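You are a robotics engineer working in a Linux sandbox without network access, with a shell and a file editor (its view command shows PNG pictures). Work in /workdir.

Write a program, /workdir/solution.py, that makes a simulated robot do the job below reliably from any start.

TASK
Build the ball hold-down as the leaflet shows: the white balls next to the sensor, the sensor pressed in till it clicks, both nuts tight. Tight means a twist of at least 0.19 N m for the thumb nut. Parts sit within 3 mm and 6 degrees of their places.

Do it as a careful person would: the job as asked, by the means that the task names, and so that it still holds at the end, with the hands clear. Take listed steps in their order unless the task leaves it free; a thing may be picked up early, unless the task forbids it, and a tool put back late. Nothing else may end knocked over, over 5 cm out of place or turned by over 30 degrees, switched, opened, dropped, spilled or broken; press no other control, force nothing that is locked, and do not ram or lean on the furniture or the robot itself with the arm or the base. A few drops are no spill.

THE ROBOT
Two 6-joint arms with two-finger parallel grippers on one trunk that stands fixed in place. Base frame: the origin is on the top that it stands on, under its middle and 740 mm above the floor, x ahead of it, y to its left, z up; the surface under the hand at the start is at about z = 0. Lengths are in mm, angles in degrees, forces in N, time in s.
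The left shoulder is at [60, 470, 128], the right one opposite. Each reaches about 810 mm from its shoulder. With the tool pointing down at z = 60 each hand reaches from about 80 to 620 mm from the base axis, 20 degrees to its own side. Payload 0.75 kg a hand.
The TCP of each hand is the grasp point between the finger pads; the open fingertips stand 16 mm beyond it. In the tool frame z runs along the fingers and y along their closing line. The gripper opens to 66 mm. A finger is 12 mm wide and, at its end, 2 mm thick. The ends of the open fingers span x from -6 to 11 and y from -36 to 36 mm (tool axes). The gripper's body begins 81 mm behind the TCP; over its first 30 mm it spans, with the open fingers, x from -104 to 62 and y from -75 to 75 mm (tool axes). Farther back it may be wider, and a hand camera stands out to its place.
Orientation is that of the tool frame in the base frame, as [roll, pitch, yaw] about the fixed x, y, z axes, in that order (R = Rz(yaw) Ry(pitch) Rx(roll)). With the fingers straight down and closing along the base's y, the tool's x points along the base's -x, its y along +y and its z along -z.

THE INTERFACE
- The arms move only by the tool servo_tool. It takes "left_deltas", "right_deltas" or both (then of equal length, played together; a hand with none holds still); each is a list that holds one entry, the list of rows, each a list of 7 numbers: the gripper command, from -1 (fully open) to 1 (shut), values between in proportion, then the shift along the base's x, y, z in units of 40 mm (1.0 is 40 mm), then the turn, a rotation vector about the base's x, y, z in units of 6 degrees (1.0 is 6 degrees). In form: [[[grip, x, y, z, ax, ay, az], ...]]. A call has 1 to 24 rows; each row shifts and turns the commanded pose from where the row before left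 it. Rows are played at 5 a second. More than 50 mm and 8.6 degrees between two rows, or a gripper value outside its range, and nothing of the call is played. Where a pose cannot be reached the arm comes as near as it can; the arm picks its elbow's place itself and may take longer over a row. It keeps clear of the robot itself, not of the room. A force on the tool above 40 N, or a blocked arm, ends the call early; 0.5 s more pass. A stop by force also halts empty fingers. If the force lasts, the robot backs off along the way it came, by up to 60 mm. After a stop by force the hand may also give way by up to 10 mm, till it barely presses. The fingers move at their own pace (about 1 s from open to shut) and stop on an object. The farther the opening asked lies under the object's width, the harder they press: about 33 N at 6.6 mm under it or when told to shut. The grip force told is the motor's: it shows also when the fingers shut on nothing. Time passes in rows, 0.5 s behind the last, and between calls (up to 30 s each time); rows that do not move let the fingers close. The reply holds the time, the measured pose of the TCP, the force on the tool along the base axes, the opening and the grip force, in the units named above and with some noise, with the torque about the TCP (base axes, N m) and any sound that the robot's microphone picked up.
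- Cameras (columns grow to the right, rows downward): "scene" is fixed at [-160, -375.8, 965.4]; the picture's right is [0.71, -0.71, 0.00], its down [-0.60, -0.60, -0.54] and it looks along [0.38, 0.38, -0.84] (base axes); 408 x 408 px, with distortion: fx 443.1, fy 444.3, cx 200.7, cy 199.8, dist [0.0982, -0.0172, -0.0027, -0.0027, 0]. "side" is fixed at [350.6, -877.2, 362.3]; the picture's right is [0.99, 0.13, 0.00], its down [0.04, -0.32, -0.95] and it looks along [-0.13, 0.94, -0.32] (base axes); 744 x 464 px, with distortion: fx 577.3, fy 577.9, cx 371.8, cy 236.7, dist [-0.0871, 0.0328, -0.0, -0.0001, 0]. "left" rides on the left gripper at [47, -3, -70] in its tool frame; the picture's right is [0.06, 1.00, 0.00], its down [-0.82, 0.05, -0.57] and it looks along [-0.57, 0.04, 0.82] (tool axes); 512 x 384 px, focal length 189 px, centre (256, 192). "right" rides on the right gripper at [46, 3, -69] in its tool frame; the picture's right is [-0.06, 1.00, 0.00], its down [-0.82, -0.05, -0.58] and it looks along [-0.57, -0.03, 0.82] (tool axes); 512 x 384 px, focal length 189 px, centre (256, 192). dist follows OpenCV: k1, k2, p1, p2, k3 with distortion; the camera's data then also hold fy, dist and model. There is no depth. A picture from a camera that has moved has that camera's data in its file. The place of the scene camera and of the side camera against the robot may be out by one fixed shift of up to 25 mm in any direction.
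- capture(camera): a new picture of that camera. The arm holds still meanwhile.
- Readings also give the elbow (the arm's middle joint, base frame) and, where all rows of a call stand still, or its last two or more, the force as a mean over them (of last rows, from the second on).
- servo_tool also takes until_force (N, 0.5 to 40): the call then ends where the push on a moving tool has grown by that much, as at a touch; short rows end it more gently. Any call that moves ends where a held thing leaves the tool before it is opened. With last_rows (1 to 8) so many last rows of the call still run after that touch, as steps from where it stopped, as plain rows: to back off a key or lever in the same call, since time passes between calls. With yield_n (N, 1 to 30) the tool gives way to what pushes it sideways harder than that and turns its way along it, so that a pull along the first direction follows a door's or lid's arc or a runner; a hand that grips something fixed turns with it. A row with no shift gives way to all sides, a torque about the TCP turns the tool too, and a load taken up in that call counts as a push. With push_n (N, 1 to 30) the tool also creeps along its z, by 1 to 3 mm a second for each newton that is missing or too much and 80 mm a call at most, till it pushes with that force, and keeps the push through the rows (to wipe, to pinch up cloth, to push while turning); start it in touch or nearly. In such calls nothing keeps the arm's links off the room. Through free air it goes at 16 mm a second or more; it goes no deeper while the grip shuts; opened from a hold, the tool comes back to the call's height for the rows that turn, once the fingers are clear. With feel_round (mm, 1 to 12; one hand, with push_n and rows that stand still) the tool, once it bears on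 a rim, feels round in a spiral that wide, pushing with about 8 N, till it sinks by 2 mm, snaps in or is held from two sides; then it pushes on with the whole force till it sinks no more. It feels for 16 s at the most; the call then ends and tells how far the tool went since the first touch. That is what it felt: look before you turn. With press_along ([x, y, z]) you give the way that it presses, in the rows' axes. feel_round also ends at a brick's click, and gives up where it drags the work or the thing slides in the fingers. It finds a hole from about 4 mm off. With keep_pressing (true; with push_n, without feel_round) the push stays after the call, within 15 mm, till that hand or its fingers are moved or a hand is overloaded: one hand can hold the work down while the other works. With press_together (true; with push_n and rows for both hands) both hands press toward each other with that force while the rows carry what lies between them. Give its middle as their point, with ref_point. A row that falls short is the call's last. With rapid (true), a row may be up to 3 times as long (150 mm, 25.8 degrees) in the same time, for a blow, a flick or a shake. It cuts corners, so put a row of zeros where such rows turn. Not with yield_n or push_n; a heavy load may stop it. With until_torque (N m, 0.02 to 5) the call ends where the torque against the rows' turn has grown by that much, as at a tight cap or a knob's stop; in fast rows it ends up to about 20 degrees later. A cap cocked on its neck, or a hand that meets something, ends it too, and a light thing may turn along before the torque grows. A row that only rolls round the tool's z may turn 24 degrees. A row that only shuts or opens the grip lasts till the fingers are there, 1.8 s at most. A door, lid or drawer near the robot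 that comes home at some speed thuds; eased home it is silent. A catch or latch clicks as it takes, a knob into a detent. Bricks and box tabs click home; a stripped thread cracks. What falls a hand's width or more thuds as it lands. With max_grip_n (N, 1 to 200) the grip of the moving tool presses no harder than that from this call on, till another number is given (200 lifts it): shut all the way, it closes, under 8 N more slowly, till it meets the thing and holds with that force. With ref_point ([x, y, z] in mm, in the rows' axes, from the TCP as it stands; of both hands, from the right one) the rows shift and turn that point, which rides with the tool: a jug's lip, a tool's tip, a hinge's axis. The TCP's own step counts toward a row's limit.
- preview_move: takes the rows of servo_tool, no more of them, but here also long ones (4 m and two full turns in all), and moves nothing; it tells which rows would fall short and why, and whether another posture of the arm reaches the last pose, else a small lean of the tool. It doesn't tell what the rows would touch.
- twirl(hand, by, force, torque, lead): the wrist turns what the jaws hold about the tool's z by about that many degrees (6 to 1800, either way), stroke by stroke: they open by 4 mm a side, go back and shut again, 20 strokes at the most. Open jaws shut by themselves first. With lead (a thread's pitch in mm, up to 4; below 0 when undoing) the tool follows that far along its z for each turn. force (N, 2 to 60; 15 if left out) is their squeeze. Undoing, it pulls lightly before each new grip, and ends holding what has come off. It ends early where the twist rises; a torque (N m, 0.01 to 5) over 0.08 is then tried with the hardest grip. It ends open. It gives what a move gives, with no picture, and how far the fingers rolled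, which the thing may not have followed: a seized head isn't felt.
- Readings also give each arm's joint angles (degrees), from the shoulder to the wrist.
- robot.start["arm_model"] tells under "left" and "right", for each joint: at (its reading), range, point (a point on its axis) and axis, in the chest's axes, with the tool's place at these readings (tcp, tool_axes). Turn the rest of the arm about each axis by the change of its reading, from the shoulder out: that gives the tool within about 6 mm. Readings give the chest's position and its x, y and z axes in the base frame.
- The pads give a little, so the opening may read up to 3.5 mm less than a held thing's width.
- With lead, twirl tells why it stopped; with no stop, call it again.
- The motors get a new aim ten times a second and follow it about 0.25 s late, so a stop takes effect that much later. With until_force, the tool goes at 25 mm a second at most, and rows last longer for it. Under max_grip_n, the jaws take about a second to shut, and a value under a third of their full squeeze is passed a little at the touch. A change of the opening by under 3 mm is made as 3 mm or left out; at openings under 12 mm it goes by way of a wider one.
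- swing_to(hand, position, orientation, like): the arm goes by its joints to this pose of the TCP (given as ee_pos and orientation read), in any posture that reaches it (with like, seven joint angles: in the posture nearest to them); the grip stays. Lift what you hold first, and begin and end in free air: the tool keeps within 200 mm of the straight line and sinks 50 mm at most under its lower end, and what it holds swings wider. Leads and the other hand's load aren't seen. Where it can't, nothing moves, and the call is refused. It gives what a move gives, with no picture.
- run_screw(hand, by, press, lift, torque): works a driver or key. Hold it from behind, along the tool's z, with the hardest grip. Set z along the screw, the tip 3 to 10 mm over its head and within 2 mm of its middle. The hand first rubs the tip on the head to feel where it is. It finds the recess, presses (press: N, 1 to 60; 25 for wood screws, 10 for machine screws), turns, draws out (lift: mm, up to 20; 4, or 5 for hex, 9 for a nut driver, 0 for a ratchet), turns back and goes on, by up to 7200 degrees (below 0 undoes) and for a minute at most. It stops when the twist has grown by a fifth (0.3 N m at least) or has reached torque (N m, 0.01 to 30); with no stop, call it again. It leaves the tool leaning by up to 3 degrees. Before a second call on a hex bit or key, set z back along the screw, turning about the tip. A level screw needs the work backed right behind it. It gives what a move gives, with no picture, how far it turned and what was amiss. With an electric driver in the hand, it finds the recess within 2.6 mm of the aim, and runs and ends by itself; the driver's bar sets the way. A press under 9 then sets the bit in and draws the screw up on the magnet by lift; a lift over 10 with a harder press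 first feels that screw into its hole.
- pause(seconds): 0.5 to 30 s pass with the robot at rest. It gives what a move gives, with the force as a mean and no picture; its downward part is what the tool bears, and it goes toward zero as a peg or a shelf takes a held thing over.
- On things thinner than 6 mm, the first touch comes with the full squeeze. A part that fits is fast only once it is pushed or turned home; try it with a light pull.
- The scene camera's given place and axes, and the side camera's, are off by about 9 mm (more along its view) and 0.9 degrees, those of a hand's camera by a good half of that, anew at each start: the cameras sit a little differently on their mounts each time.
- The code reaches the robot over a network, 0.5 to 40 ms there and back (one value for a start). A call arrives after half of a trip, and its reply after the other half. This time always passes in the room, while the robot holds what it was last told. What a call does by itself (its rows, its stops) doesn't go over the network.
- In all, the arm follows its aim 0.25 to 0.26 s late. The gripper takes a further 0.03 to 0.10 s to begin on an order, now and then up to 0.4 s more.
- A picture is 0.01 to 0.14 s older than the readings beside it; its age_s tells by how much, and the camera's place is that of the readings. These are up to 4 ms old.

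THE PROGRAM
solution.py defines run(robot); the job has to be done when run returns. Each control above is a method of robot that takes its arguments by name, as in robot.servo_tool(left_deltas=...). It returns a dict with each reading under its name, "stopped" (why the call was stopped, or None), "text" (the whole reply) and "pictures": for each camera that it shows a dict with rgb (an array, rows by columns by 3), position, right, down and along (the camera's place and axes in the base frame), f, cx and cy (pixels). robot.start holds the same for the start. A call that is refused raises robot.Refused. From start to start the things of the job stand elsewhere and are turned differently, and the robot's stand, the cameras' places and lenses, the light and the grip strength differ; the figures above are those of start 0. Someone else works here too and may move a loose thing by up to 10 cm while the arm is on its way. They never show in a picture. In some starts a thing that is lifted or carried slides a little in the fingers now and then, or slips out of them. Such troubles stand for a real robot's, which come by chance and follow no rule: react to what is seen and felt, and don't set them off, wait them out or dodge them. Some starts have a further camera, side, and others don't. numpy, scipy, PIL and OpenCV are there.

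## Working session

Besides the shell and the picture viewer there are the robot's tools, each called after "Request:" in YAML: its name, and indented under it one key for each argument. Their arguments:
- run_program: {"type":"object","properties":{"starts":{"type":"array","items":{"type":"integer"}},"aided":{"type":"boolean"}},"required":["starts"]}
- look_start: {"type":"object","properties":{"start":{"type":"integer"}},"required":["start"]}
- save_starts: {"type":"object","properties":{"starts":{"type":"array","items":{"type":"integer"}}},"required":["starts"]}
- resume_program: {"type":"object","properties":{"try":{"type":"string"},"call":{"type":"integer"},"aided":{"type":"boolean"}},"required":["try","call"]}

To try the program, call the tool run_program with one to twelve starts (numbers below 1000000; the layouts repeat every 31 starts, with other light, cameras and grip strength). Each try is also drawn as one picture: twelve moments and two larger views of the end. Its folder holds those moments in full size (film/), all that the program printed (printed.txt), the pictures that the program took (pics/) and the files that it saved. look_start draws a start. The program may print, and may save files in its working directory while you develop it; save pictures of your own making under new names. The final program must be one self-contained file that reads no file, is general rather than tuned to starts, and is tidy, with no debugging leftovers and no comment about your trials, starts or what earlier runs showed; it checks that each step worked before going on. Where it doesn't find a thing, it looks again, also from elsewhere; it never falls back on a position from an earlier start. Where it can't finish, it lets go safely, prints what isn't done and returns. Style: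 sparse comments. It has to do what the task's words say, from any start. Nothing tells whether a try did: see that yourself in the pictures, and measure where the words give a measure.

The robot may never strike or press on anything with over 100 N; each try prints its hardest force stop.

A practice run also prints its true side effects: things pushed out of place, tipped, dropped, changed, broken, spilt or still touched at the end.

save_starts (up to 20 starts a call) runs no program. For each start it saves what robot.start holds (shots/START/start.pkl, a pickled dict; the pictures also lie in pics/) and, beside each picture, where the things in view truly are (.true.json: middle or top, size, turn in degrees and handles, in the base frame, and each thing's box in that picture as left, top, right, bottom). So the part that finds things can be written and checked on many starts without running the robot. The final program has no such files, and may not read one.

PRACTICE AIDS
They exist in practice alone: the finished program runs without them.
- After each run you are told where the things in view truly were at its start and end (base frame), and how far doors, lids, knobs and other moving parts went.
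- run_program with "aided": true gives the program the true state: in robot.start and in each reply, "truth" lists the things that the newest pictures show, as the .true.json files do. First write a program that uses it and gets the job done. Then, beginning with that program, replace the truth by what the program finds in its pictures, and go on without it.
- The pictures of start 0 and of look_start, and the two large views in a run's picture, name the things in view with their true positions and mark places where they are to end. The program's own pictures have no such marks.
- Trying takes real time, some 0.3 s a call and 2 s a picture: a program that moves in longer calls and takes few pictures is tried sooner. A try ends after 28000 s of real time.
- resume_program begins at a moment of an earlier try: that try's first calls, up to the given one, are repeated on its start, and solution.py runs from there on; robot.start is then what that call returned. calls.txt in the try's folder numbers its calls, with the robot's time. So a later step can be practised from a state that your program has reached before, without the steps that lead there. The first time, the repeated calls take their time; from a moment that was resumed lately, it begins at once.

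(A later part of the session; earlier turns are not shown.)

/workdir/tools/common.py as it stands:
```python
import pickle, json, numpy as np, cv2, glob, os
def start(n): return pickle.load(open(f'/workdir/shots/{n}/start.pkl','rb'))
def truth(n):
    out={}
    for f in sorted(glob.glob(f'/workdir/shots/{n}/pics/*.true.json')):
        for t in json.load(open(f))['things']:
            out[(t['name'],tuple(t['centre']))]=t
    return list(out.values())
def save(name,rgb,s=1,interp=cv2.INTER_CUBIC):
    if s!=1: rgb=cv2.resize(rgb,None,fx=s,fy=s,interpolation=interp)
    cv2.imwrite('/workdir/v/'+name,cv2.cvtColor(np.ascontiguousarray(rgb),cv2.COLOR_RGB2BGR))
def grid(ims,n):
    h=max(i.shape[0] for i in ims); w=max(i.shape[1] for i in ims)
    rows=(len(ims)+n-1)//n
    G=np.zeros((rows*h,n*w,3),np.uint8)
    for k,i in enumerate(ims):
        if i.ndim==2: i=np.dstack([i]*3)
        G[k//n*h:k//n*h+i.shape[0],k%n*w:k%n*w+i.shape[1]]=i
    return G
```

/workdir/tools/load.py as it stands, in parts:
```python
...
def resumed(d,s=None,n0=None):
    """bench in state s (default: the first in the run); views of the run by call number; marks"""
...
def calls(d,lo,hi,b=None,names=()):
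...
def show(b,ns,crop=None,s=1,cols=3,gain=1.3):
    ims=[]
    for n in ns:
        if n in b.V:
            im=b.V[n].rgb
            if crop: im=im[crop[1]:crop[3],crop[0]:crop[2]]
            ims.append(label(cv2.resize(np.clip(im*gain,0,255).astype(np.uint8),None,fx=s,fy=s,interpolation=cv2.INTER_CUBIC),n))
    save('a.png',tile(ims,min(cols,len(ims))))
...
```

Request:
run_program:
  starts: [85,104,87,91,83,88,89,82,93,97,105,119]

```text
start 85: the program ran to its end; ended at 427 s after 337 calls; force stops 0; side effects: none; picture: runs/043_start85/film.png
truly, at the start (base frame, mm): ball carrier middle [298.0, 10.0, 31.0], turned -82.0 degrees; ball cup middle [435.0, -77.0, 11.0], turned 135.0 degrees; ball cup middle [282.0, 307.0, 11.0], turned -95.0 degrees; ball cup middle [309.0, 209.0, 11.0], turned 114.0 degrees; ball cup middle [116.0, 59.0, 11.0], turned 23.0 degrees; ball cup middle [162.0, 138.0, 11.0], turned -11.0 degrees; ball cup middle [163.0, 343.0, 11.0], turned 42.0 degrees; steel ball middle [336.0, -304.0, 13.0], turned 7.0 degrees; steel ball middle [174.0, -83.0, 13.0], turned 9.0 degrees; steel ball middle [285.0, -337.0, 25.0], turned 31.0 degrees; steel ball middle [153.0, -253.0, 13.0], turned -101.0 degrees; nylon ball middle [271.0, -162.0, 13.0], turned 6.0 degrees; nylon ball middle [135.0, -364.0, 13.0], turned -63.0 degrees; ball cover middle [481.0, 298.0, 14.0], turned 175.0 degrees; thumb nut middle [400.0, -181.0, 7.0], turned 93.0 degrees; thumb nut middle [448.0, -305.0, 7.0], turned 162.0 degrees
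truly, at the end (base frame, mm): ball carrier middle [298.0, 10.0, 31.0], turned -82.0 degrees; ball cup middle [276.0, -28.0, 25.0], turned 105.0 degrees; ball cup middle [314.0, 86.0, 25.0], turned -115.0 degrees; ball cup middle [321.0, 33.0, 25.0], turned 104.0 degrees; ball cup middle [330.0, -20.0, 25.0], turned 42.0 degrees; ball cup middle [268.0, 25.0, 25.0], turned 26.0 degrees; ball cup middle [260.0, 78.0, 25.0], turned -28.0 degrees; steel ball middle [314.0, 86.0, 23.0], turned 64.0 degrees; steel ball middle [321.0, 33.0, 23.0], turned 29.0 degrees; steel ball middle [268.0, 25.0, 23.0], turned 48.0 degrees; steel ball middle [260.0, 78.0, 23.0], turned -100.0 degrees; nylon ball middle [330.0, -20.0, 23.0], turned -8.0 degrees; nylon ball middle [135.0, -364.0, 13.0], turned -63.0 degrees; ball cover middle [481.0, 298.0, 14.0], turned 175.0 degrees; thumb nut middle [400.0, -181.0, 7.0], turned 93.0 degrees; thumb nut middle [448.0, -305.0, 7.0], turned 162.0 degrees
the white ball cannot be brought to its place
the white ball cannot be brought to its place
the white ball cannot be brought to its place
gave up on the white ball
not done: the white balls, the sensor, pressing the sensor home, the cover, the nuts, tightening the nuts

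start 104: the program ran to its end; ended at 966 s after 613 calls; force stops 0; side effects: none; picture: runs/043_start104/film.png
truly, at the start (base frame, mm): ball carrier middle [251.0, 16.0, 31.0], turned -93.0 degrees; ball cup middle [73.0, 198.0, 11.0], turned -163.0 degrees; ball cup middle [367.0, -93.0, 11.0], turned 42.0 degrees; ball cup middle [117.0, 11.0, 11.0], turned 134.0 degrees; ball cup middle [185.0, 486.0, 11.0], turned -16.0 degrees; ball cup middle [401.0, 89.0, 11.0], turned 172.0 degrees; ball cup middle [323.0, 211.0, 11.0], turned -164.0 degrees; steel ball middle [133.0, -165.0, 22.0], turned -93.0 degrees; steel ball middle [65.0, -108.0, 25.0], turned -91.0 degrees; steel ball middle [261.0, -323.0, 13.0], turned 98.0 degrees; steel ball middle [83.0, -162.0, 22.0], turned -93.0 degrees; nylon ball middle [277.0, -150.0, 13.0], turned 8.0 degrees; nylon ball middle [200.0, -271.0, 13.0], turned -121.0 degrees; ball cover middle [437.0, 368.0, 14.0], turned -86.0 degrees; thumb nut middle [406.0, -212.0, 7.0], turned -177.0 degrees; thumb nut middle [311.0, -321.0, 7.0], turned -80.0 degrees
truly, at the end (base frame, mm): ball carrier middle [249.0, 13.0, 31.0], turned -95.0 degrees; ball cup middle [282.0, 84.0, 25.0], turned -155.0 degrees; ball cup middle [223.0, 35.0, 25.0], turned 31.0 degrees; ball cup middle [273.0, -23.0, 25.0], turned -158.0 degrees; ball cup middle [228.0, 89.0, 25.0], turned -180.0 degrees; ball cup middle [277.0, 31.0, 25.0], turned -129.0 degrees; ball cup middle [219.0, -19.0, 25.0], turned -167.0 degrees; steel ball middle [277.0, 31.0, 23.0], turned -52.0 degrees; steel ball middle [282.0, 84.0, 23.0], turned -70.0 degrees; steel ball middle [223.0, 35.0, 23.0], turned 176.0 degrees;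 steel ball middle [228.0, 89.0, 23.0], turned -137.0 degrees; nylon ball middle [219.0, -19.0, 23.0], turned 4.0 degrees; nylon ball middle [273.0, -23.0, 23.0], turned -115.0 degrees; ball cover middle [251.0, 32.0, 54.0], turned -95.0 degrees; thumb nut middle [258.0, 126.0, 52.0], turned -129.0 degrees; thumb nut middle [242.0, -61.0, 52.0], turned -66.0 degrees
the left arm was stopped on its way
the sensor clicked home
the nut is not in the hand
a nut took a twist of 0.28 N m
a nut took a twist of 0.28 N m
all steps gone through

start 87: the program ran to its end; ended at 477 s after 288 calls; force stops 0; side effects: none; picture: runs/043_start87/film.png
truly, at the start (base frame, mm): ball carrier middle [250.0, 152.0, 31.0], turned -174.0 degrees; ball cup middle [154.0, 279.0, 11.0], turned -62.0 degrees; ball cup middle [84.0, -34.0, 11.0], turned 101.0 degrees; ball cup middle [542.0, 242.0, 11.0], turned 12.0 degrees; ball cup middle [161.0, 0.0, 11.0], turned 148.0 degrees; ball cup middle [240.0, 507.0, 11.0], turned 145.0 degrees; ball cup middle [182.0, 365.0, 11.0], turned -44.0 degrees; steel ball middle [171.0, -191.0, 25.0], turned -23.0 degrees; steel ball middle [238.0, -48.0, 13.0], turned 109.0 degrees; steel ball middle [223.0, -356.0, 13.0], turned 102.0 degrees; steel ball middle [81.0, -216.0, 13.0], turned 113.0 degrees; nylon ball middle [316.0, -55.0, 13.0], turned -172.0 degrees; nylon ball middle [127.0, -293.0, 13.0], turned 141.0 degrees; ball cover middle [345.0, 340.0, 14.0], turned -90.0 degrees; thumb nut middle [301.0, -138.0, 7.0], turned 77.0 degrees; thumb nut middle [404.0, -223.0, 7.0], turned 27.0 degrees
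truly, at the end (base frame, mm): ball carrier middle [250.0, 152.0, 31.0], turned -174.0 degrees; ball cup middle [273.0, 127.0, 25.0], turned -57.0 degrees; ball cup middle [202.0, -472.0, 11.0], turned -84.0 degrees; ball cup middle [320.0, 186.0, 25.0], turned 3.0 degrees; ball cup middle [267.0, 181.0, 25.0], turned 179.0 degrees; ball cup middle [326.0, 133.0, 25.0], turned 5.0 degrees; ball cup middle [219.0, 121.0, 25.0], turned -14.0 degrees; steel ball middle [267.0, 181.0, 23.0], turned 6.0 degrees; steel ball middle [273.0, 127.0, 23.0], turned 85.0 degrees; steel ball middle [326.0, 133.0, 23.0], turned 127.0 degrees; steel ball middle [320.0, 186.0, 23.0], turned 158.0 degrees; nylon ball middle [219.0, 121.0, 23.0], turned -158.0 degrees; nylon ball middle [293.0, -454.0, 13.0], turned 171.0 degrees; ball cover middle [345.0, 340.0, 14.0], turned -90.0 degrees; thumb nut middle [301.0, -138.0, 7.0], turned 77.0 degrees; thumb nut middle [404.0, -223.0, 7.0], turned 27.0 degrees
the white ball is not seen in its place
the white ball cannot be brought to its place
the white ball cannot be brought to its place
the white ball cannot be brought to its place
gave up on the white ball
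not done: the white balls, the sensor, pressing the sensor home, the cover, the nuts, tightening the nuts

start 91: the program ran to its end; ended at 1044 s after 644 calls; force stops 0; side effects: none; picture: runs/043_start91/film.png
truly, at the start (base frame, mm): ball carrier middle [298.0, 12.0, 31.0], turned -69.0 degrees; ball cup middle [94.0, 75.0, 11.0], turned -105.0 degrees; ball cup middle [117.0, -96.0, 11.0], turned 33.0 degrees; ball cup middle [236.0, 200.0, 11.0], turned -109.0 degrees; ball cup middle [212.0, 424.0, 11.0], turned -54.0 degrees; ball cup middle [540.0, 135.0, 11.0], turned -130.0 degrees; ball cup middle [447.0, 110.0, 11.0], turned -42.0 degrees; steel ball middle [290.0, -270.0, 22.0], turned -90.0 degrees; steel ball middle [178.0, -158.0, 13.0], turned 85.0 degrees; steel ball middle [296.0, -334.0, 25.0], turned 148.0 degrees; steel ball middle [126.0, -256.0, 13.0], turned -11.0 degrees; nylon ball middle [422.0, -111.0, 13.0], turned -97.0 degrees; nylon ball middle [174.0, -232.0, 13.0], turned -177.0 degrees; ball cover middle [390.0, 271.0, 14.0], turned -87.0 degrees; thumb nut middle [394.0, -208.0, 7.0], turned 150.0 degrees; thumb nut middle [433.0, -334.0, 7.0], turned -120.0 degrees
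truly, at the end (base frame, mm): ball carrier middle [289.0, 16.0, 31.0], turned -73.0 degrees; ball cup middle [294.0, 94.0, 25.0], turned 162.0 degrees; ball cup middle [325.0, -10.0, 25.0], turned 39.0 degrees; ball cup middle [309.0, 42.0, 25.0], turned -115.0 degrees; ball cup middle [257.0, 27.0, 25.0], turned -168.0 degrees; ball cup middle [272.0, -25.0, 25.0], turned 157.0 degrees; ball cup middle [241.0, 78.0, 25.0], turned 35.0 degrees; steel ball middle [294.0, 94.0, 23.0], turned -47.0 degrees; steel ball middle [257.0, 27.0, 23.0], turned 45.0 degrees; steel ball middle [241.0, 78.0, 23.0], turned -134.0 degrees; steel ball middle [309.0, 42.0, 23.0], turned 3.0 degrees; nylon ball middle [272.0, -25.0, 23.0], turned -161.0 degrees; nylon ball middle [325.0, -10.0, 23.0], turned -120.0 degrees; ball cover middle [283.0, 34.0, 53.0], turned -73.0 degrees; thumb nut middle [256.0, 124.0, 52.0], turned 172.0 degrees; thumb nut middle [310.0, -56.0, 52.0], turned 126.0 degrees
the cup is not where it was seen
the cup does not go in
the sensor clicked home
a nut took a twist of 0.30 N m
a nut took a twist of 0.29 N m
all steps gone through

start 83: the program ran to its end; ended at 1007 s after 694 calls; force stops 0; side effects: none; picture: runs/043_start83/film.png
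truly, at the start (base frame, mm): ball carrier middle [337.0, -8.0, 31.0], turned 52.0 degrees; ball cup middle [117.0, 9.0, 11.0], turned 164.0 degrees; ball cup middle [420.0, 173.0, 11.0], turned 26.0 degrees; ball cup middle [120.0, 202.0, 11.0], turned -162.0 degrees; ball cup middle [118.0, 319.0, 11.0], turned 139.0 degrees; ball cup middle [255.0, 391.0, 11.0], turned -88.0 degrees; ball cup middle [263.0, 285.0, 11.0], turned 153.0 degrees; steel ball middle [183.0, -256.0, 22.0], turned -69.0 degrees; steel ball middle [118.0, -227.0, 22.0], turned -69.0 degrees; steel ball middle [297.0, -354.0, 13.0], turned 86.0 degrees; steel ball middle [136.0, -274.0, 22.0], turned -69.0 degrees; nylon ball middle [177.0, -215.0, 25.0], turned -145.0 degrees; nylon ball middle [268.0, -302.0, 13.0], turned -64.0 degrees; ball cover middle [562.0, 315.0, 14.0], turned -3.0 degrees; thumb nut middle [332.0, -177.0, 7.0], turned 93.0 degrees; thumb nut middle [350.0, -281.0, 7.0], turned 62.0 degrees
truly, at the end (base frame, mm): ball carrier middle [333.0, -3.0, 31.0], turned 55.0 degrees; ball cup middle [299.0, -3.0, 25.0], turned -143.0 degrees; ball cup middle [269.0, -48.0, 25.0], turned -41.0 degrees; ball cup middle [330.0, 41.0, 25.0], turned 156.0 degrees; ball cup middle [312.0, -78.0, 25.0], turned -59.0 degrees; ball cup middle [343.0, -34.0, 25.0], turned -74.0 degrees; ball cup middle [374.0, 9.0, 25.0], turned 136.0 degrees; steel ball middle [312.0, -78.0, 23.0], turned -129.0 degrees; steel ball middle [343.0, -34.0, 23.0], turned -105.0 degrees; steel ball middle [299.0, -3.0, 23.0], turned -171.0 degrees; steel ball middle [269.0, -48.0, 23.0], turned -26.0 degrees; nylon ball middle [374.0, 9.0, 23.0], turned -143.0 degrees; nylon ball middle [330.0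, 41.0, 23.0], turned -23.0 degrees; ball cover middle [321.0, -18.0, 54.0], turned -125.0 degrees; thumb nut middle [376.0, 58.0, 52.0], turned 87.0 degrees; thumb nut middle [267.0, -96.0, 52.0], turned 52.0 degrees
the sensor clicked home
the nut is not where it was seen
a nut took a twist of 0.23 N m
a nut took a twist of 0.23 N m
all steps gone through

start 88: the program ran to its end; ended at 507 s after 311 calls; force stops 0; side effects: none; picture: runs/043_start88/film.png
truly, at the start (base frame, mm): ball carrier middle [329.0, -53.0, 31.0], turned -19.0 degrees; ball cup middle [154.0, 95.0, 11.0], turned 61.0 degrees; ball cup middle [344.0, 87.0, 11.0], turned 73.0 degrees; ball cup middle [269.0, 113.0, 11.0], turned 121.0 degrees; ball cup middle [371.0, 175.0, 11.0], turned -110.0 degrees; ball cup middle [169.0, 386.0, 11.0], turned -180.0 degrees; ball cup middle [251.0, 370.0, 11.0], turned -109.0 degrees; steel ball middle [290.0, -270.0, 22.0], turned -90.0 degrees; steel ball middle [100.0, -126.0, 13.0], turned -21.0 degrees; steel ball middle [410.0, -431.0, 13.0], turned -41.0 degrees; steel ball middle [221.0, -302.0, 25.0], turned 59.0 degrees; nylon ball middle [394.0, -249.0, 13.0], turned -85.0 degrees; nylon ball middle [169.0, -347.0, 13.0], turned -50.0 degrees; ball cover middle [383.0, 385.0, 14.0], turned -91.0 degrees; thumb nut middle [408.0, -192.0, 7.0], turned 65.0 degrees; thumb nut middle [416.0, -264.0, 7.0], turned 165.0 degrees
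truly, at the end (base frame, mm): ball carrier middle [328.0, -51.0, 31.0], turned -19.0 degrees; ball cup middle [318.0, -19.0, 25.0], turned 111.0 degrees; ball cup middle [301.0, -70.0, 25.0], turned 63.0 degrees; ball cup middle [370.0, -37.0, 25.0], turned 150.0 degrees; ball cup middle [250.0, -53.0, 25.0], turned -140.0 degrees; ball cup middle [352.0, -88.0, 25.0], turned 159.0 degrees; ball cup middle [267.0, -2.0, 25.0], turned -98.0 degrees; steel ball middle [318.0, -19.0, 23.0], turned -69.0 degrees; steel ball middle [250.0, -53.0, 23.0], turned 14.0 degrees; steel ball middle [267.0, -2.0, 23.0], turned -4.0 degrees; steel ball middle [301.0, -70.0, 23.0], turned 79.0 degrees; nylon ball middle [352.0, -88.0, 23.0], turned -49.0 degrees; nylon ball middle [370.0, -37.0, 23.0], turned 28.0 degrees; ball cover middle [383.0, 385.0, 14.0], turned -91.0 degrees; thumb nut middle [408.0, -192.0, 7.0], turned 65.0 degrees; thumb nut middle [416.0, -264.0, 7.0], turned 165.0 degrees
the right arm was stopped on its way
the sensor cannot be brought to its place
the sensor cannot be brought to its place
the sensor cannot be brought to its place
gave up on the sensor
not done: the sensor, pressing the sensor home, the cover, the nuts, tightening the nuts

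start 89: the program ran to its end; ended at 1054 s after 708 calls; force stops 0; side effects: none; picture: runs/043_start89/film.png
truly, at the start (base frame, mm): ball carrier middle [310.0, 68.0, 31.0], turned 83.0 degrees; ball cup middle [232.0, 345.0, 11.0], turned -177.0 degrees; ball cup middle [175.0, 77.0, 11.0], turned 10.0 degrees; ball cup middle [340.0, 261.0, 11.0], turned -28.0 degrees; ball cup middle [93.0, 100.0, 11.0], turned -20.0 degrees; ball cup middle [451.0, 197.0, 11.0], turned -103.0 degrees; ball cup middle [171.0, 237.0, 11.0], turned 11.0 degrees; steel ball middle [413.0, -165.0, 13.0], turned -165.0 degrees; steel ball middle [90.0, -116.0, 13.0], turned -176.0 degrees; steel ball middle [160.0, -234.0, 13.0], turned 163.0 degrees; steel ball middle [235.0, -233.0, 25.0], turned 14.0 degrees; nylon ball middle [366.0, -112.0, 13.0], turned -81.0 degrees; nylon ball middle [214.0, -357.0, 13.0], turned -53.0 degrees; ball cover middle [369.0, 485.0, 14.0], turned 43.0 degrees; thumb nut middle [229.0, -98.0, 7.0], turned 41.0 degrees; thumb nut middle [435.0, -104.0, 7.0], turned -25.0 degrees
truly, at the end (base frame, mm): ball carrier middle [305.0, 69.0, 31.0], turned 83.0 degrees; ball cup middle [329.0, 47.0, 25.0], turned 155.0 degrees; ball cup middle [335.0, 100.0, 25.0], turned -19.0 degrees; ball cup middle [282.0, 107.0, 25.0], turned 50.0 degrees; ball cup middle [322.0, -6.0, 25.0], turned -129.0 degrees; ball cup middle [275.0, 53.0, 25.0], turned -63.0 degrees; ball cup middle [268.0, 0.0, 25.0], turned 30.0 degrees; steel ball middle [329.0, 47.0, 23.0], turned -145.0 degrees; steel ball middle [268.0, 0.0, 23.0], turned -116.0 degrees; steel ball middle [322.0, -6.0, 23.0], turned 30.0 degrees; nylon ball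 middle [282.0, 107.0, 23.0], turned -61.0 degrees; nylon ball middle [335.0, 100.0, 23.0], turned -31.0 degrees; ball cover middle [302.0, 51.0, 53.0], turned -97.0 degrees; thumb nut middle [314.0, 143.0, 52.0], turned -119.0 degrees; thumb nut middle [290.0, -43.0, 52.0], turned -90.0 degrees; card sensor middle [318.0, 177.0, 27.0], turned -90.0 degrees
the sensor clicked home
the nut hangs by its edge
the nut hangs by its edge
a nut took a twist of 0.24 N m
a nut took a twist of 0.25 N m
all steps gone through

start 82: the program ran to its end; ended at 1320 s after 1056 calls; force stops 0; side effects: none; picture: runs/043_start82/film.png
truly, at the start (base frame, mm): ball carrier middle [185.0, -89.0, 31.0], turned -179.0 degrees; ball cup middle [228.0, 244.0, 11.0], turned -134.0 degrees; ball cup middle [384.0, -22.0, 11.0], turned 154.0 degrees; ball cup middle [385.0, 66.0, 11.0], turned -141.0 degrees; ball cup middle [96.0, 145.0, 11.0], turned 112.0 degrees; ball cup middle [176.0, 91.0, 11.0], turned 150.0 degrees; ball cup middle [260.0, 391.0, 11.0], turned -58.0 degrees; steel ball middle [290.0, -270.0, 22.0], turned -90.0 degrees; steel ball middle [184.0, -176.0, 13.0], turned 5.0 degrees; steel ball middle [376.0, -364.0, 13.0], turned 64.0 degrees; steel ball middle [139.0, -232.0, 13.0], turned -83.0 degrees; nylon ball middle [290.0, -220.0, 22.0], turned -90.0 degrees; nylon ball middle [71.0, -227.0, 13.0], turned 63.0 degrees; ball cover middle [378.0, 269.0, 14.0], turned 88.0 degrees; thumb nut middle [449.0, -62.0, 7.0], turned -56.0 degrees; thumb nut middle [413.0, -126.0, 7.0], turned 170.0 degrees
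truly, at the end (base frame, mm): ball carrier middle [184.0, -64.0, 31.0], turned 168.0 degrees; ball cup middle [261.0, -53.0, 25.0], turned -135.0 degrees; ball cup middle [209.0, -42.0, 25.0], turned 160.0 degrees; ball cup middle [145.0, -83.0, 25.0], turned -162.0 degrees; ball cup middle [197.0, -94.0, 25.0], turned 129.0 degrees; ball cup middle [250.0, -105.0, 25.0], turned 117.0 degrees; ball cup middle [156.0, -31.0, 25.0], turned -49.0 degrees; steel ball middle [209.0, -42.0, 23.0], turned -105.0 degrees; steel ball middle [261.0, -53.0, 23.0], turned 13.0 degrees; steel ball middle [250.0, -105.0, 23.0], turned 13.0 degrees; steel ball middle [197.0, -94.0, 23.0], turned -76.0 degrees; nylon ball middle [145.0, -83.0, 23.0], turned -22.0 degrees; nylon ball middle [156.0, -31.0, 23.0], turned 38.0 degrees; ball cover middle [202.0, -68.0, 53.0], turned 168.0 degrees; thumb nut middle [111.0, -49.0, 52.0], turned -87.0 degrees; thumb nut middle [295.0, -87.0, 52.0], turned 111.0 degrees
the sensor clicked home
a nut took a twist of 0.20 N m
a nut took a twist of 0.21 N m
a nut took a twist of 0.20 N m
a nut took a twist of 0.21 N m
a nut took a twist of 0.23 N m
a nut did not take the full twist
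not done: tightening the nuts

start 93: the program ran to its end; ended at 978 s after 662 calls; force stops 0; side effects: none; picture: runs/043_start93/film.png
truly, at the start (base frame, mm): ball carrier middle [332.0, 40.0, 31.0], turned -90.0 degrees; ball cup middle [237.0, 53.0, 11.0], turned -2.0 degrees; ball cup middle [425.0, 87.0, 11.0], turned -97.0 degrees; ball cup middle [131.0, 79.0, 11.0], turned -92.0 degrees; ball cup middle [95.0, 288.0, 11.0], turned -65.0 degrees; ball cup middle [395.0, 256.0, 11.0], turned 5.0 degrees; ball cup middle [189.0, 254.0, 11.0], turned -124.0 degrees; steel ball middle [266.0, -180.0, 25.0], turned -56.0 degrees; steel ball middle [140.0, -167.0, 13.0], turned -153.0 degrees; steel ball middle [300.0, -245.0, 22.0], turned -84.0 degrees; steel ball middle [178.0, -213.0, 13.0], turned 92.0 degrees; nylon ball middle [265.0, -134.0, 25.0], turned -29.0 degrees; nylon ball middle [251.0, -251.0, 22.0], turned -84.0 degrees; ball cover middle [373.0, 412.0, 14.0], turned -35.0 degrees; thumb nut middle [397.0, -177.0, 7.0], turned -144.0 degrees; thumb nut middle [401.0, -284.0, 7.0], turned 128.0 degrees
truly, at the end (base frame, mm): ball carrier middle [324.0, 41.0, 31.0], turned -89.0 degrees; ball cup middle [297.0, 60.0, 25.0], turned -51.0 degrees; ball cup middle [296.0, 114.0, 25.0], turned -78.0 degrees; ball cup middle [351.0, 61.0, 25.0], turned -113.0 degrees; ball cup middle [351.0, 7.0, 25.0], turned 65.0 degrees; ball cup middle [297.0, 6.0, 25.0], turned -26.0 degrees; ball cup middle [350.0, 114.0, 25.0], turned -114.0 degrees; steel ball middle [351.0, 61.0, 23.0], turned -92.0 degrees; steel ball middle [297.0, 60.0, 23.0], turned -135.0 degrees; steel ball middle [296.0, 114.0, 23.0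], turned -32.0 degrees; steel ball middle [350.0, 114.0, 23.0], turned 135.0 degrees; nylon ball middle [297.0, 6.0, 23.0], turned 11.0 degrees; nylon ball middle [351.0, 7.0, 23.0], turned -59.0 degrees; ball cover middle [323.0, 61.0, 53.0], turned -89.0 degrees; thumb nut middle [325.0, -34.0, 52.0], turned -174.0 degrees; thumb nut middle [322.0, 154.0, 52.0], turned 162.0 degrees
the sensor clicked home
a nut took a twist of 0.23 N m
a nut took a twist of 0.26 N m
all steps gone through

start 97: the program ran to its end; ended at 906 s after 581 calls; force stops 0; side effects: none; picture: runs/043_start97/film.png
truly, at the start (base frame, mm): ball carrier middle [310.0, -5.0, 31.0], turned -90.0 degrees; ball cup middle [110.0, 75.0, 11.0], turned 82.0 degrees; ball cup middle [405.0, -31.0, 11.0], turned -62.0 degrees; ball cup middle [211.0, 46.0, 11.0], turned -22.0 degrees; ball cup middle [140.0, 289.0, 11.0], turned -66.0 degrees; ball cup middle [169.0, 368.0, 11.0], turned -18.0 degrees; ball cup middle [274.0, 468.0, 11.0], turned 97.0 degrees; steel ball middle [267.0, -265.0, 25.0], turned 122.0 degrees; steel ball middle [253.0, -185.0, 13.0], turned -94.0 degrees; steel ball middle [276.0, -353.0, 25.0], turned -1.0 degrees; steel ball middle [242.0, -314.0, 22.0], turned -69.0 degrees; nylon ball middle [417.0, -88.0, 13.0], turned -11.0 degrees; nylon ball middle [141.0, -287.0, 13.0], turned 162.0 degrees; ball cover middle [464.0, 362.0, 14.0], turned -89.0 degrees; thumb nut middle [404.0, -173.0, 7.0], turned -68.0 degrees; thumb nut middle [399.0, -246.0, 7.0], turned 32.0 degrees
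truly, at the end (base frame, mm): ball carrier middle [299.0, -9.0, 31.0], turned -93.0 degrees; ball cup middle [327.0, 9.0, 25.0], turned 60.0 degrees; ball cup middle [270.0, -42.0, 25.0], turned 35.0 degrees; ball cup middle [324.0, -45.0, 25.0], turned 15.0 degrees; ball cup middle [330.0, 63.0, 25.0], turned -52.0 degrees; ball cup middle [276.0, 65.0, 25.0], turned -110.0 degrees; ball cup middle [273.0, 12.0, 25.0], turned 85.0 degrees; steel ball middle [273.0, 12.0, 23.0], turned 119.0 degrees; steel ball middle [327.0, 9.0, 23.0], turned -144.0 degrees; steel ball middle [276.0, 65.0, 23.0], turned 84.0 degrees; steel ball middle [330.0, 63.0, 23.0], turned -44.0 degrees; nylon ball middle [270.0, -42.0, 23.0], turned 4.0 degrees; nylon ball middle [324.0, -45.0, 23.0], turned 159.0 degrees; ball cover middle [300.0, 11.0, 54.0], turned -93.0 degrees; thumb nut middle [295.0, -83.0, 52.0], turned -122.0 degrees; thumb nut middle [304.0, 104.0, 52.0], turned 37.0 degrees
the sensor clicked home
a nut took a twist of 0.27 N m
a nut took a twist of 0.29 N m
all steps gone through

start 105: the program ran to its end; ended at 1053 s after 715 calls; force stops 0; side effects: none; picture: runs/043_start105/film.png
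truly, at the start (base frame, mm): ball carrier middle [386.0, 15.0, 31.0], turned 105.0 degrees; ball cup middle [106.0, 341.0, 11.0], turned -65.0 degrees; ball cup middle [242.0, 216.0, 11.0], turned -11.0 degrees; ball cup middle [141.0, 1.0, 11.0], turned -131.0 degrees; ball cup middle [213.0, 305.0, 11.0], turned -130.0 degrees; ball cup middle [272.0, 415.0, 11.0], turned 85.0 degrees; ball cup middle [218.0, 134.0, 11.0], turned 3.0 degrees; steel ball middle [367.0, -185.0, 13.0], turned 75.0 degrees; steel ball middle [241.0, -40.0, 13.0], turned 15.0 degrees; steel ball middle [278.0, -343.0, 25.0], turned 162.0 degrees; steel ball middle [219.0, -280.0, 22.0], turned -82.0 degrees; nylon ball middle [256.0, -108.0, 13.0], turned -135.0 degrees; nylon ball middle [226.0, -329.0, 22.0], turned -82.0 degrees; ball cover middle [419.0, 333.0, 14.0], turned -91.0 degrees; thumb nut middle [348.0, -249.0, 7.0], turned 90.0 degrees; thumb nut middle [444.0, -168.0, 7.0], turned -172.0 degrees
truly, at the end (base frame, mm): ball carrier middle [381.0, 17.0, 31.0], turned 105.0 degrees; ball cup middle [426.0, -47.0, 25.0], turned -84.0 degrees; ball cup middle [412.0, 5.0, 25.0], turned 7.0 degrees; ball cup middle [374.0, -62.0, 25.0], turned -110.0 degrees; ball cup middle [346.0, 43.0, 25.0], turned -124.0 degrees; ball cup middle [398.0, 57.0, 25.0], turned 100.0 degrees; ball cup middle [360.0, -10.0, 25.0], turned 4.0 degrees; steel ball middle [360.0, -10.0, 23.0], turned 76.0 degrees; steel ball middle [374.0, -62.0, 23.0], turned 41.0 degrees; steel ball middle [426.0, -47.0, 23.0], turned -116.0 degrees; steel ball middle [412.0, 5.0, 23.0], turned -102.0 degrees; nylon ball middle [398.0, 57.0, 23.0], turned -152.0 degrees; nylon ball middle [346.0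, 43.0, 23.0], turned -50.0 degrees; ball cover middle [385.0, -3.0, 53.0], turned 105.0 degrees; thumb nut middle [411.0, -93.0, 52.0], turned 128.0 degrees; thumb nut middle [361.0, 88.0, 52.0], turned -132.0 degrees
the fingers missed the cup
the cup is not in the hand
the right arm was stopped on its way
the sensor clicked home
a nut took a twist of 0.28 N m
a nut took a twist of 0.26 N m
all steps gone through

start 119: the program ran to its end; ended at 898 s after 597 calls; force stops 0; side effects: none; picture: runs/043_start119/film.png
truly, at the start (base frame, mm): ball carrier middle [329.0, -53.0, 31.0], turned -19.0 degrees; ball cup middle [154.0, 95.0, 11.0], turned 61.0 degrees; ball cup middle [344.0, 87.0, 11.0], turned 73.0 degrees; ball cup middle [269.0, 113.0, 11.0], turned 121.0 degrees; ball cup middle [371.0, 175.0, 11.0], turned -110.0 degrees; ball cup middle [169.0, 386.0, 11.0], turned -180.0 degrees; ball cup middle [251.0, 370.0, 11.0], turned -109.0 degrees; steel ball middle [290.0, -270.0, 22.0], turned -90.0 degrees; steel ball middle [100.0, -126.0, 13.0], turned -21.0 degrees; steel ball middle [410.0, -431.0, 13.0], turned -41.0 degrees; steel ball middle [221.0, -302.0, 25.0], turned 59.0 degrees; nylon ball middle [394.0, -249.0, 13.0], turned -85.0 degrees; nylon ball middle [169.0, -347.0, 13.0], turned -50.0 degrees; ball cover middle [383.0, 385.0, 14.0], turned -91.0 degrees; thumb nut middle [408.0, -192.0, 7.0], turned 65.0 degrees; thumb nut middle [416.0, -264.0, 7.0], turned 165.0 degrees
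truly, at the end (base frame, mm): ball carrier middle [322.0, -62.0, 31.0], turned -18.0 degrees; ball cup middle [312.0, -30.0, 25.0], turned 109.0 degrees; ball cup middle [296.0, -82.0, 25.0], turned 63.0 degrees; ball cup middle [245.0, -65.0, 25.0], turned 102.0 degrees; ball cup middle [363.0, -47.0, 25.0], turned -98.0 degrees; ball cup middle [347.0, -98.0, 25.0], turned 160.0 degrees; ball cup middle [260.0, -13.0, 25.0], turned -97.0 degrees; steel ball middle [312.0, -30.0, 23.0], turned -70.0 degrees; steel ball middle [245.0, -65.0, 23.0], turned 16.0 degrees; steel ball middle [260.0, -13.0, 23.0], turned 7.0 degrees; steel ball middle [296.0, -82.0, 23.0], turned 80.0 degrees; nylon ball middle [363.0, -47.0, 23.0], turned 35.0 degrees; nylon ball middle [347.0, -98.0, 23.0], turned -45.0 degrees; ball cover middle [304.0, -56.0, 53.0], turned -18.0 degrees; thumb nut middle [214.0, -27.0, 52.0], turned 36.0 degrees; thumb nut middle [393.0, -85.0, 52.0], turned 77.0 degrees
the sensor clicked home
a nut took a twist of 0.27 N m
a nut took a twist of 0.31 N m
all steps gone through
```

```bash
cd /workdir/runs; for s in 87 88; do echo == $s; grep -v "fits\| down \| drop " 043_start$s/log.txt | sed 's/array//' | cut -c1-200; done; cd ../tools; python - <<'E'
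from load import *
for d in ('043_start85','043_start87','043_start88'):
    b=resumed(d); P=[(n,k,rep) for n,(nm,k,rep) in b.replies.items() if nm=='preview_move']; print(d,len(P),sum('fall short' in r['text'] for n,k,r in P))
    for n,k,r in P[:3]: print(n,r['text'][:600])
E
```

```text
== 87
  48 cal 17 [0.8 1.  1.6]
  48 finding the carrier 
  64 in [  0.3  -0.3 -11.2]
  83 in [  0.2  -0.6 -11.3]
  103 in [ -0.2  -0.2 -11.2]
  122 in [  0.3  -0.2 -11.2]
  142 in [  0.1  -0.7 -10.7]
  156 in [  1.   -0.6 -10.6]
  159 the cups 
  226 the steel balls 
  261 TROUBLE the white ball is not seen in its place right [213.7 171.3 103. ] 24.9 None
  269 TROUBLE the white ball cannot be brought to its place left [276.2 154.6 174.2] 66.0 None
  276 TROUBLE the white ball cannot be brought to its place left [279.6 155.1 173.9] 66.0 None
  283 TROUBLE the white ball cannot be brought to its place left [277.6 153.5 173.8] 66.0 None
== 88
  48 cal 13 [1.3 1.6 2.1]
  48 finding the carrier 
  61 in [  0.1   0.6 -11.8]
  75 in [  0.    0.  -12.4]
  90 in [  0.3  -0.2 -12.9]
  106 in [  0.8  -0.1 -11.3]
  122 in [  0.3   0.1 -12.6]
  127 relay cup left [166.  388.4  17. ] [230. 180.  17.] 0.0
  151 in [ -0.2  -0.1 -11. ]
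  154 the cups 
  221 the steel balls 
  258 the white balls 
  258 relay sensor right [ 463.7 -319.7   13. ] [ 470. -420.   28.] 0.0
  266 TROUBLE the right arm was stopped on its way right [ 474.1 -355.3  103.2] 0.0 stopped in row 22 (right hand): the held thing left the tool; the commanded pose is now the measured one
  279 examined sensor [ 539.7 -298.8   13. ] (([ 539.7, -300.3,   13. ]), 90, 20) 
  280 TROUBLE the sensor cannot be brought to its place right [ 468.  -306.8  154.9] 66.0 None
  292 examined sensor [ 539.7 -300.3   13. ] (([ 540.3, -300.2,   13. ]), 90, 18) 
  293 TROUBLE the sensor cannot be brought to its place right [ 436.1 -323.1  204.8] 66.0 None
  305 examined sensor [ 540.3 -300.2   13. ] (([ 540.2, -298.8,   13. ]), 90, 19) 
  306 TROUBLE the sensor cannot be brought to its place right [ 436.2 -321.3  204.1] 66.0 None
043_start85 84 68
49 every row is in reach
50 every row is in reach
67 every row is in reach
043_start87 21 0
49 every row is in reach
50 every row is in reach
51 every row is in reach
043_start88 8 0
126 every row is in reach
127 every row is in reach
130 every row is in reach
```

```bash
cd /workdir/tools; python - <<'E'
from load import *
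d='043_start87'
b=resumed(d); calls(d,243,262,b)
show(b,[n for n in b.V if 243<=n<=270],s=.7,cols=4)
E
```

```text
243 capture left
      tag=sits kind=white middle=1.86 bright=1.95
244 l 14 tips [270.4 452.2 242.2] tilt 0 F [1.0, -0.1, 1.6] w 29.3  
245 r 11 tips [ 138.2 -291.8   55.1] tilt 15 F [0.4, 0.5, 1.6] w 66.0  
246 capture right
      tag=close kind=white upright=True p=[ 133.54 -292.94   13.58] was=[ 133.42 -292.65   12.5 ] support=1.0
247 r 12 tips [ 132.9 -294.3   57.9] tilt 15 F [-0.2, 0.4, -0.5] w 66.0  
248 capture right
      tag=close kind=white upright=True p=[ 133.29 -292.25   13.35] was=[ 133.45 -292.22   12.5 ] support=1.0
      tag=level kind=white doubts=[0.59 6.26] count=2
249 r 4 tips [ 131.7 -292.5   29.7] tilt 15 F [0.2, 0.0, 0.5] w 38.1  
250 r 3 tips [ 131.7 -290.6    6.6] tilt 15 F [-0.3, -0.3, 0.8] w 38.1  
251 r 2 tips [ 131.9 -292.5    7.4] tilt 15 F [1.4, 2.1, -1.3] w 38.1  
252 r 1 tips [ 132.3 -293.4    7.1] tilt 15 F [1.2, 0.6, -0.6] w 23.1  
253 r 4 tips [ 132.  -293.6   57.2] tilt 15 F [0.7, -0.6, -1.2] w 23.1  
      tag=fetched kind=white arm=right place=[ 54. -27.  -3.]
254 r 16 tips [217.8 177.9  91.3] tilt 41 F [-0.9, -2.9, 0.0] w 23.1  
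255 r 4 tips [218.5 180.3  56.3] tilt 42 F [0.2, -0.2, 0.5] w 23.1  
256 capture right
257 r 3 tips [217.3 180.4  41.1] tilt 42 F [-0.4, -0.2, 0.8] w 23.1  
258 r 4 tips [217.9 180.5  38.8] tilt 42 F [-0.1, -0.9, 3.7] w 23.1  
259 r 1 tips [218.  180.3  38.5] tilt 42 F [-1.1, -1.7, 3.2] w 24.9  
260 r 5 tips [217.9 178.7  89.1] tilt 42 F [0.3, 1.5, -1.1] w 24.9  
261 capture right
      tag=sits kind=white middle=0.21 bright=0.23
      tag=trouble text=the white ball is not seen in its place
262 r 2 tips [218.4 177.   87.3] tilt 42 F [1.1, 4.8, -1.1] w 24.9  
```

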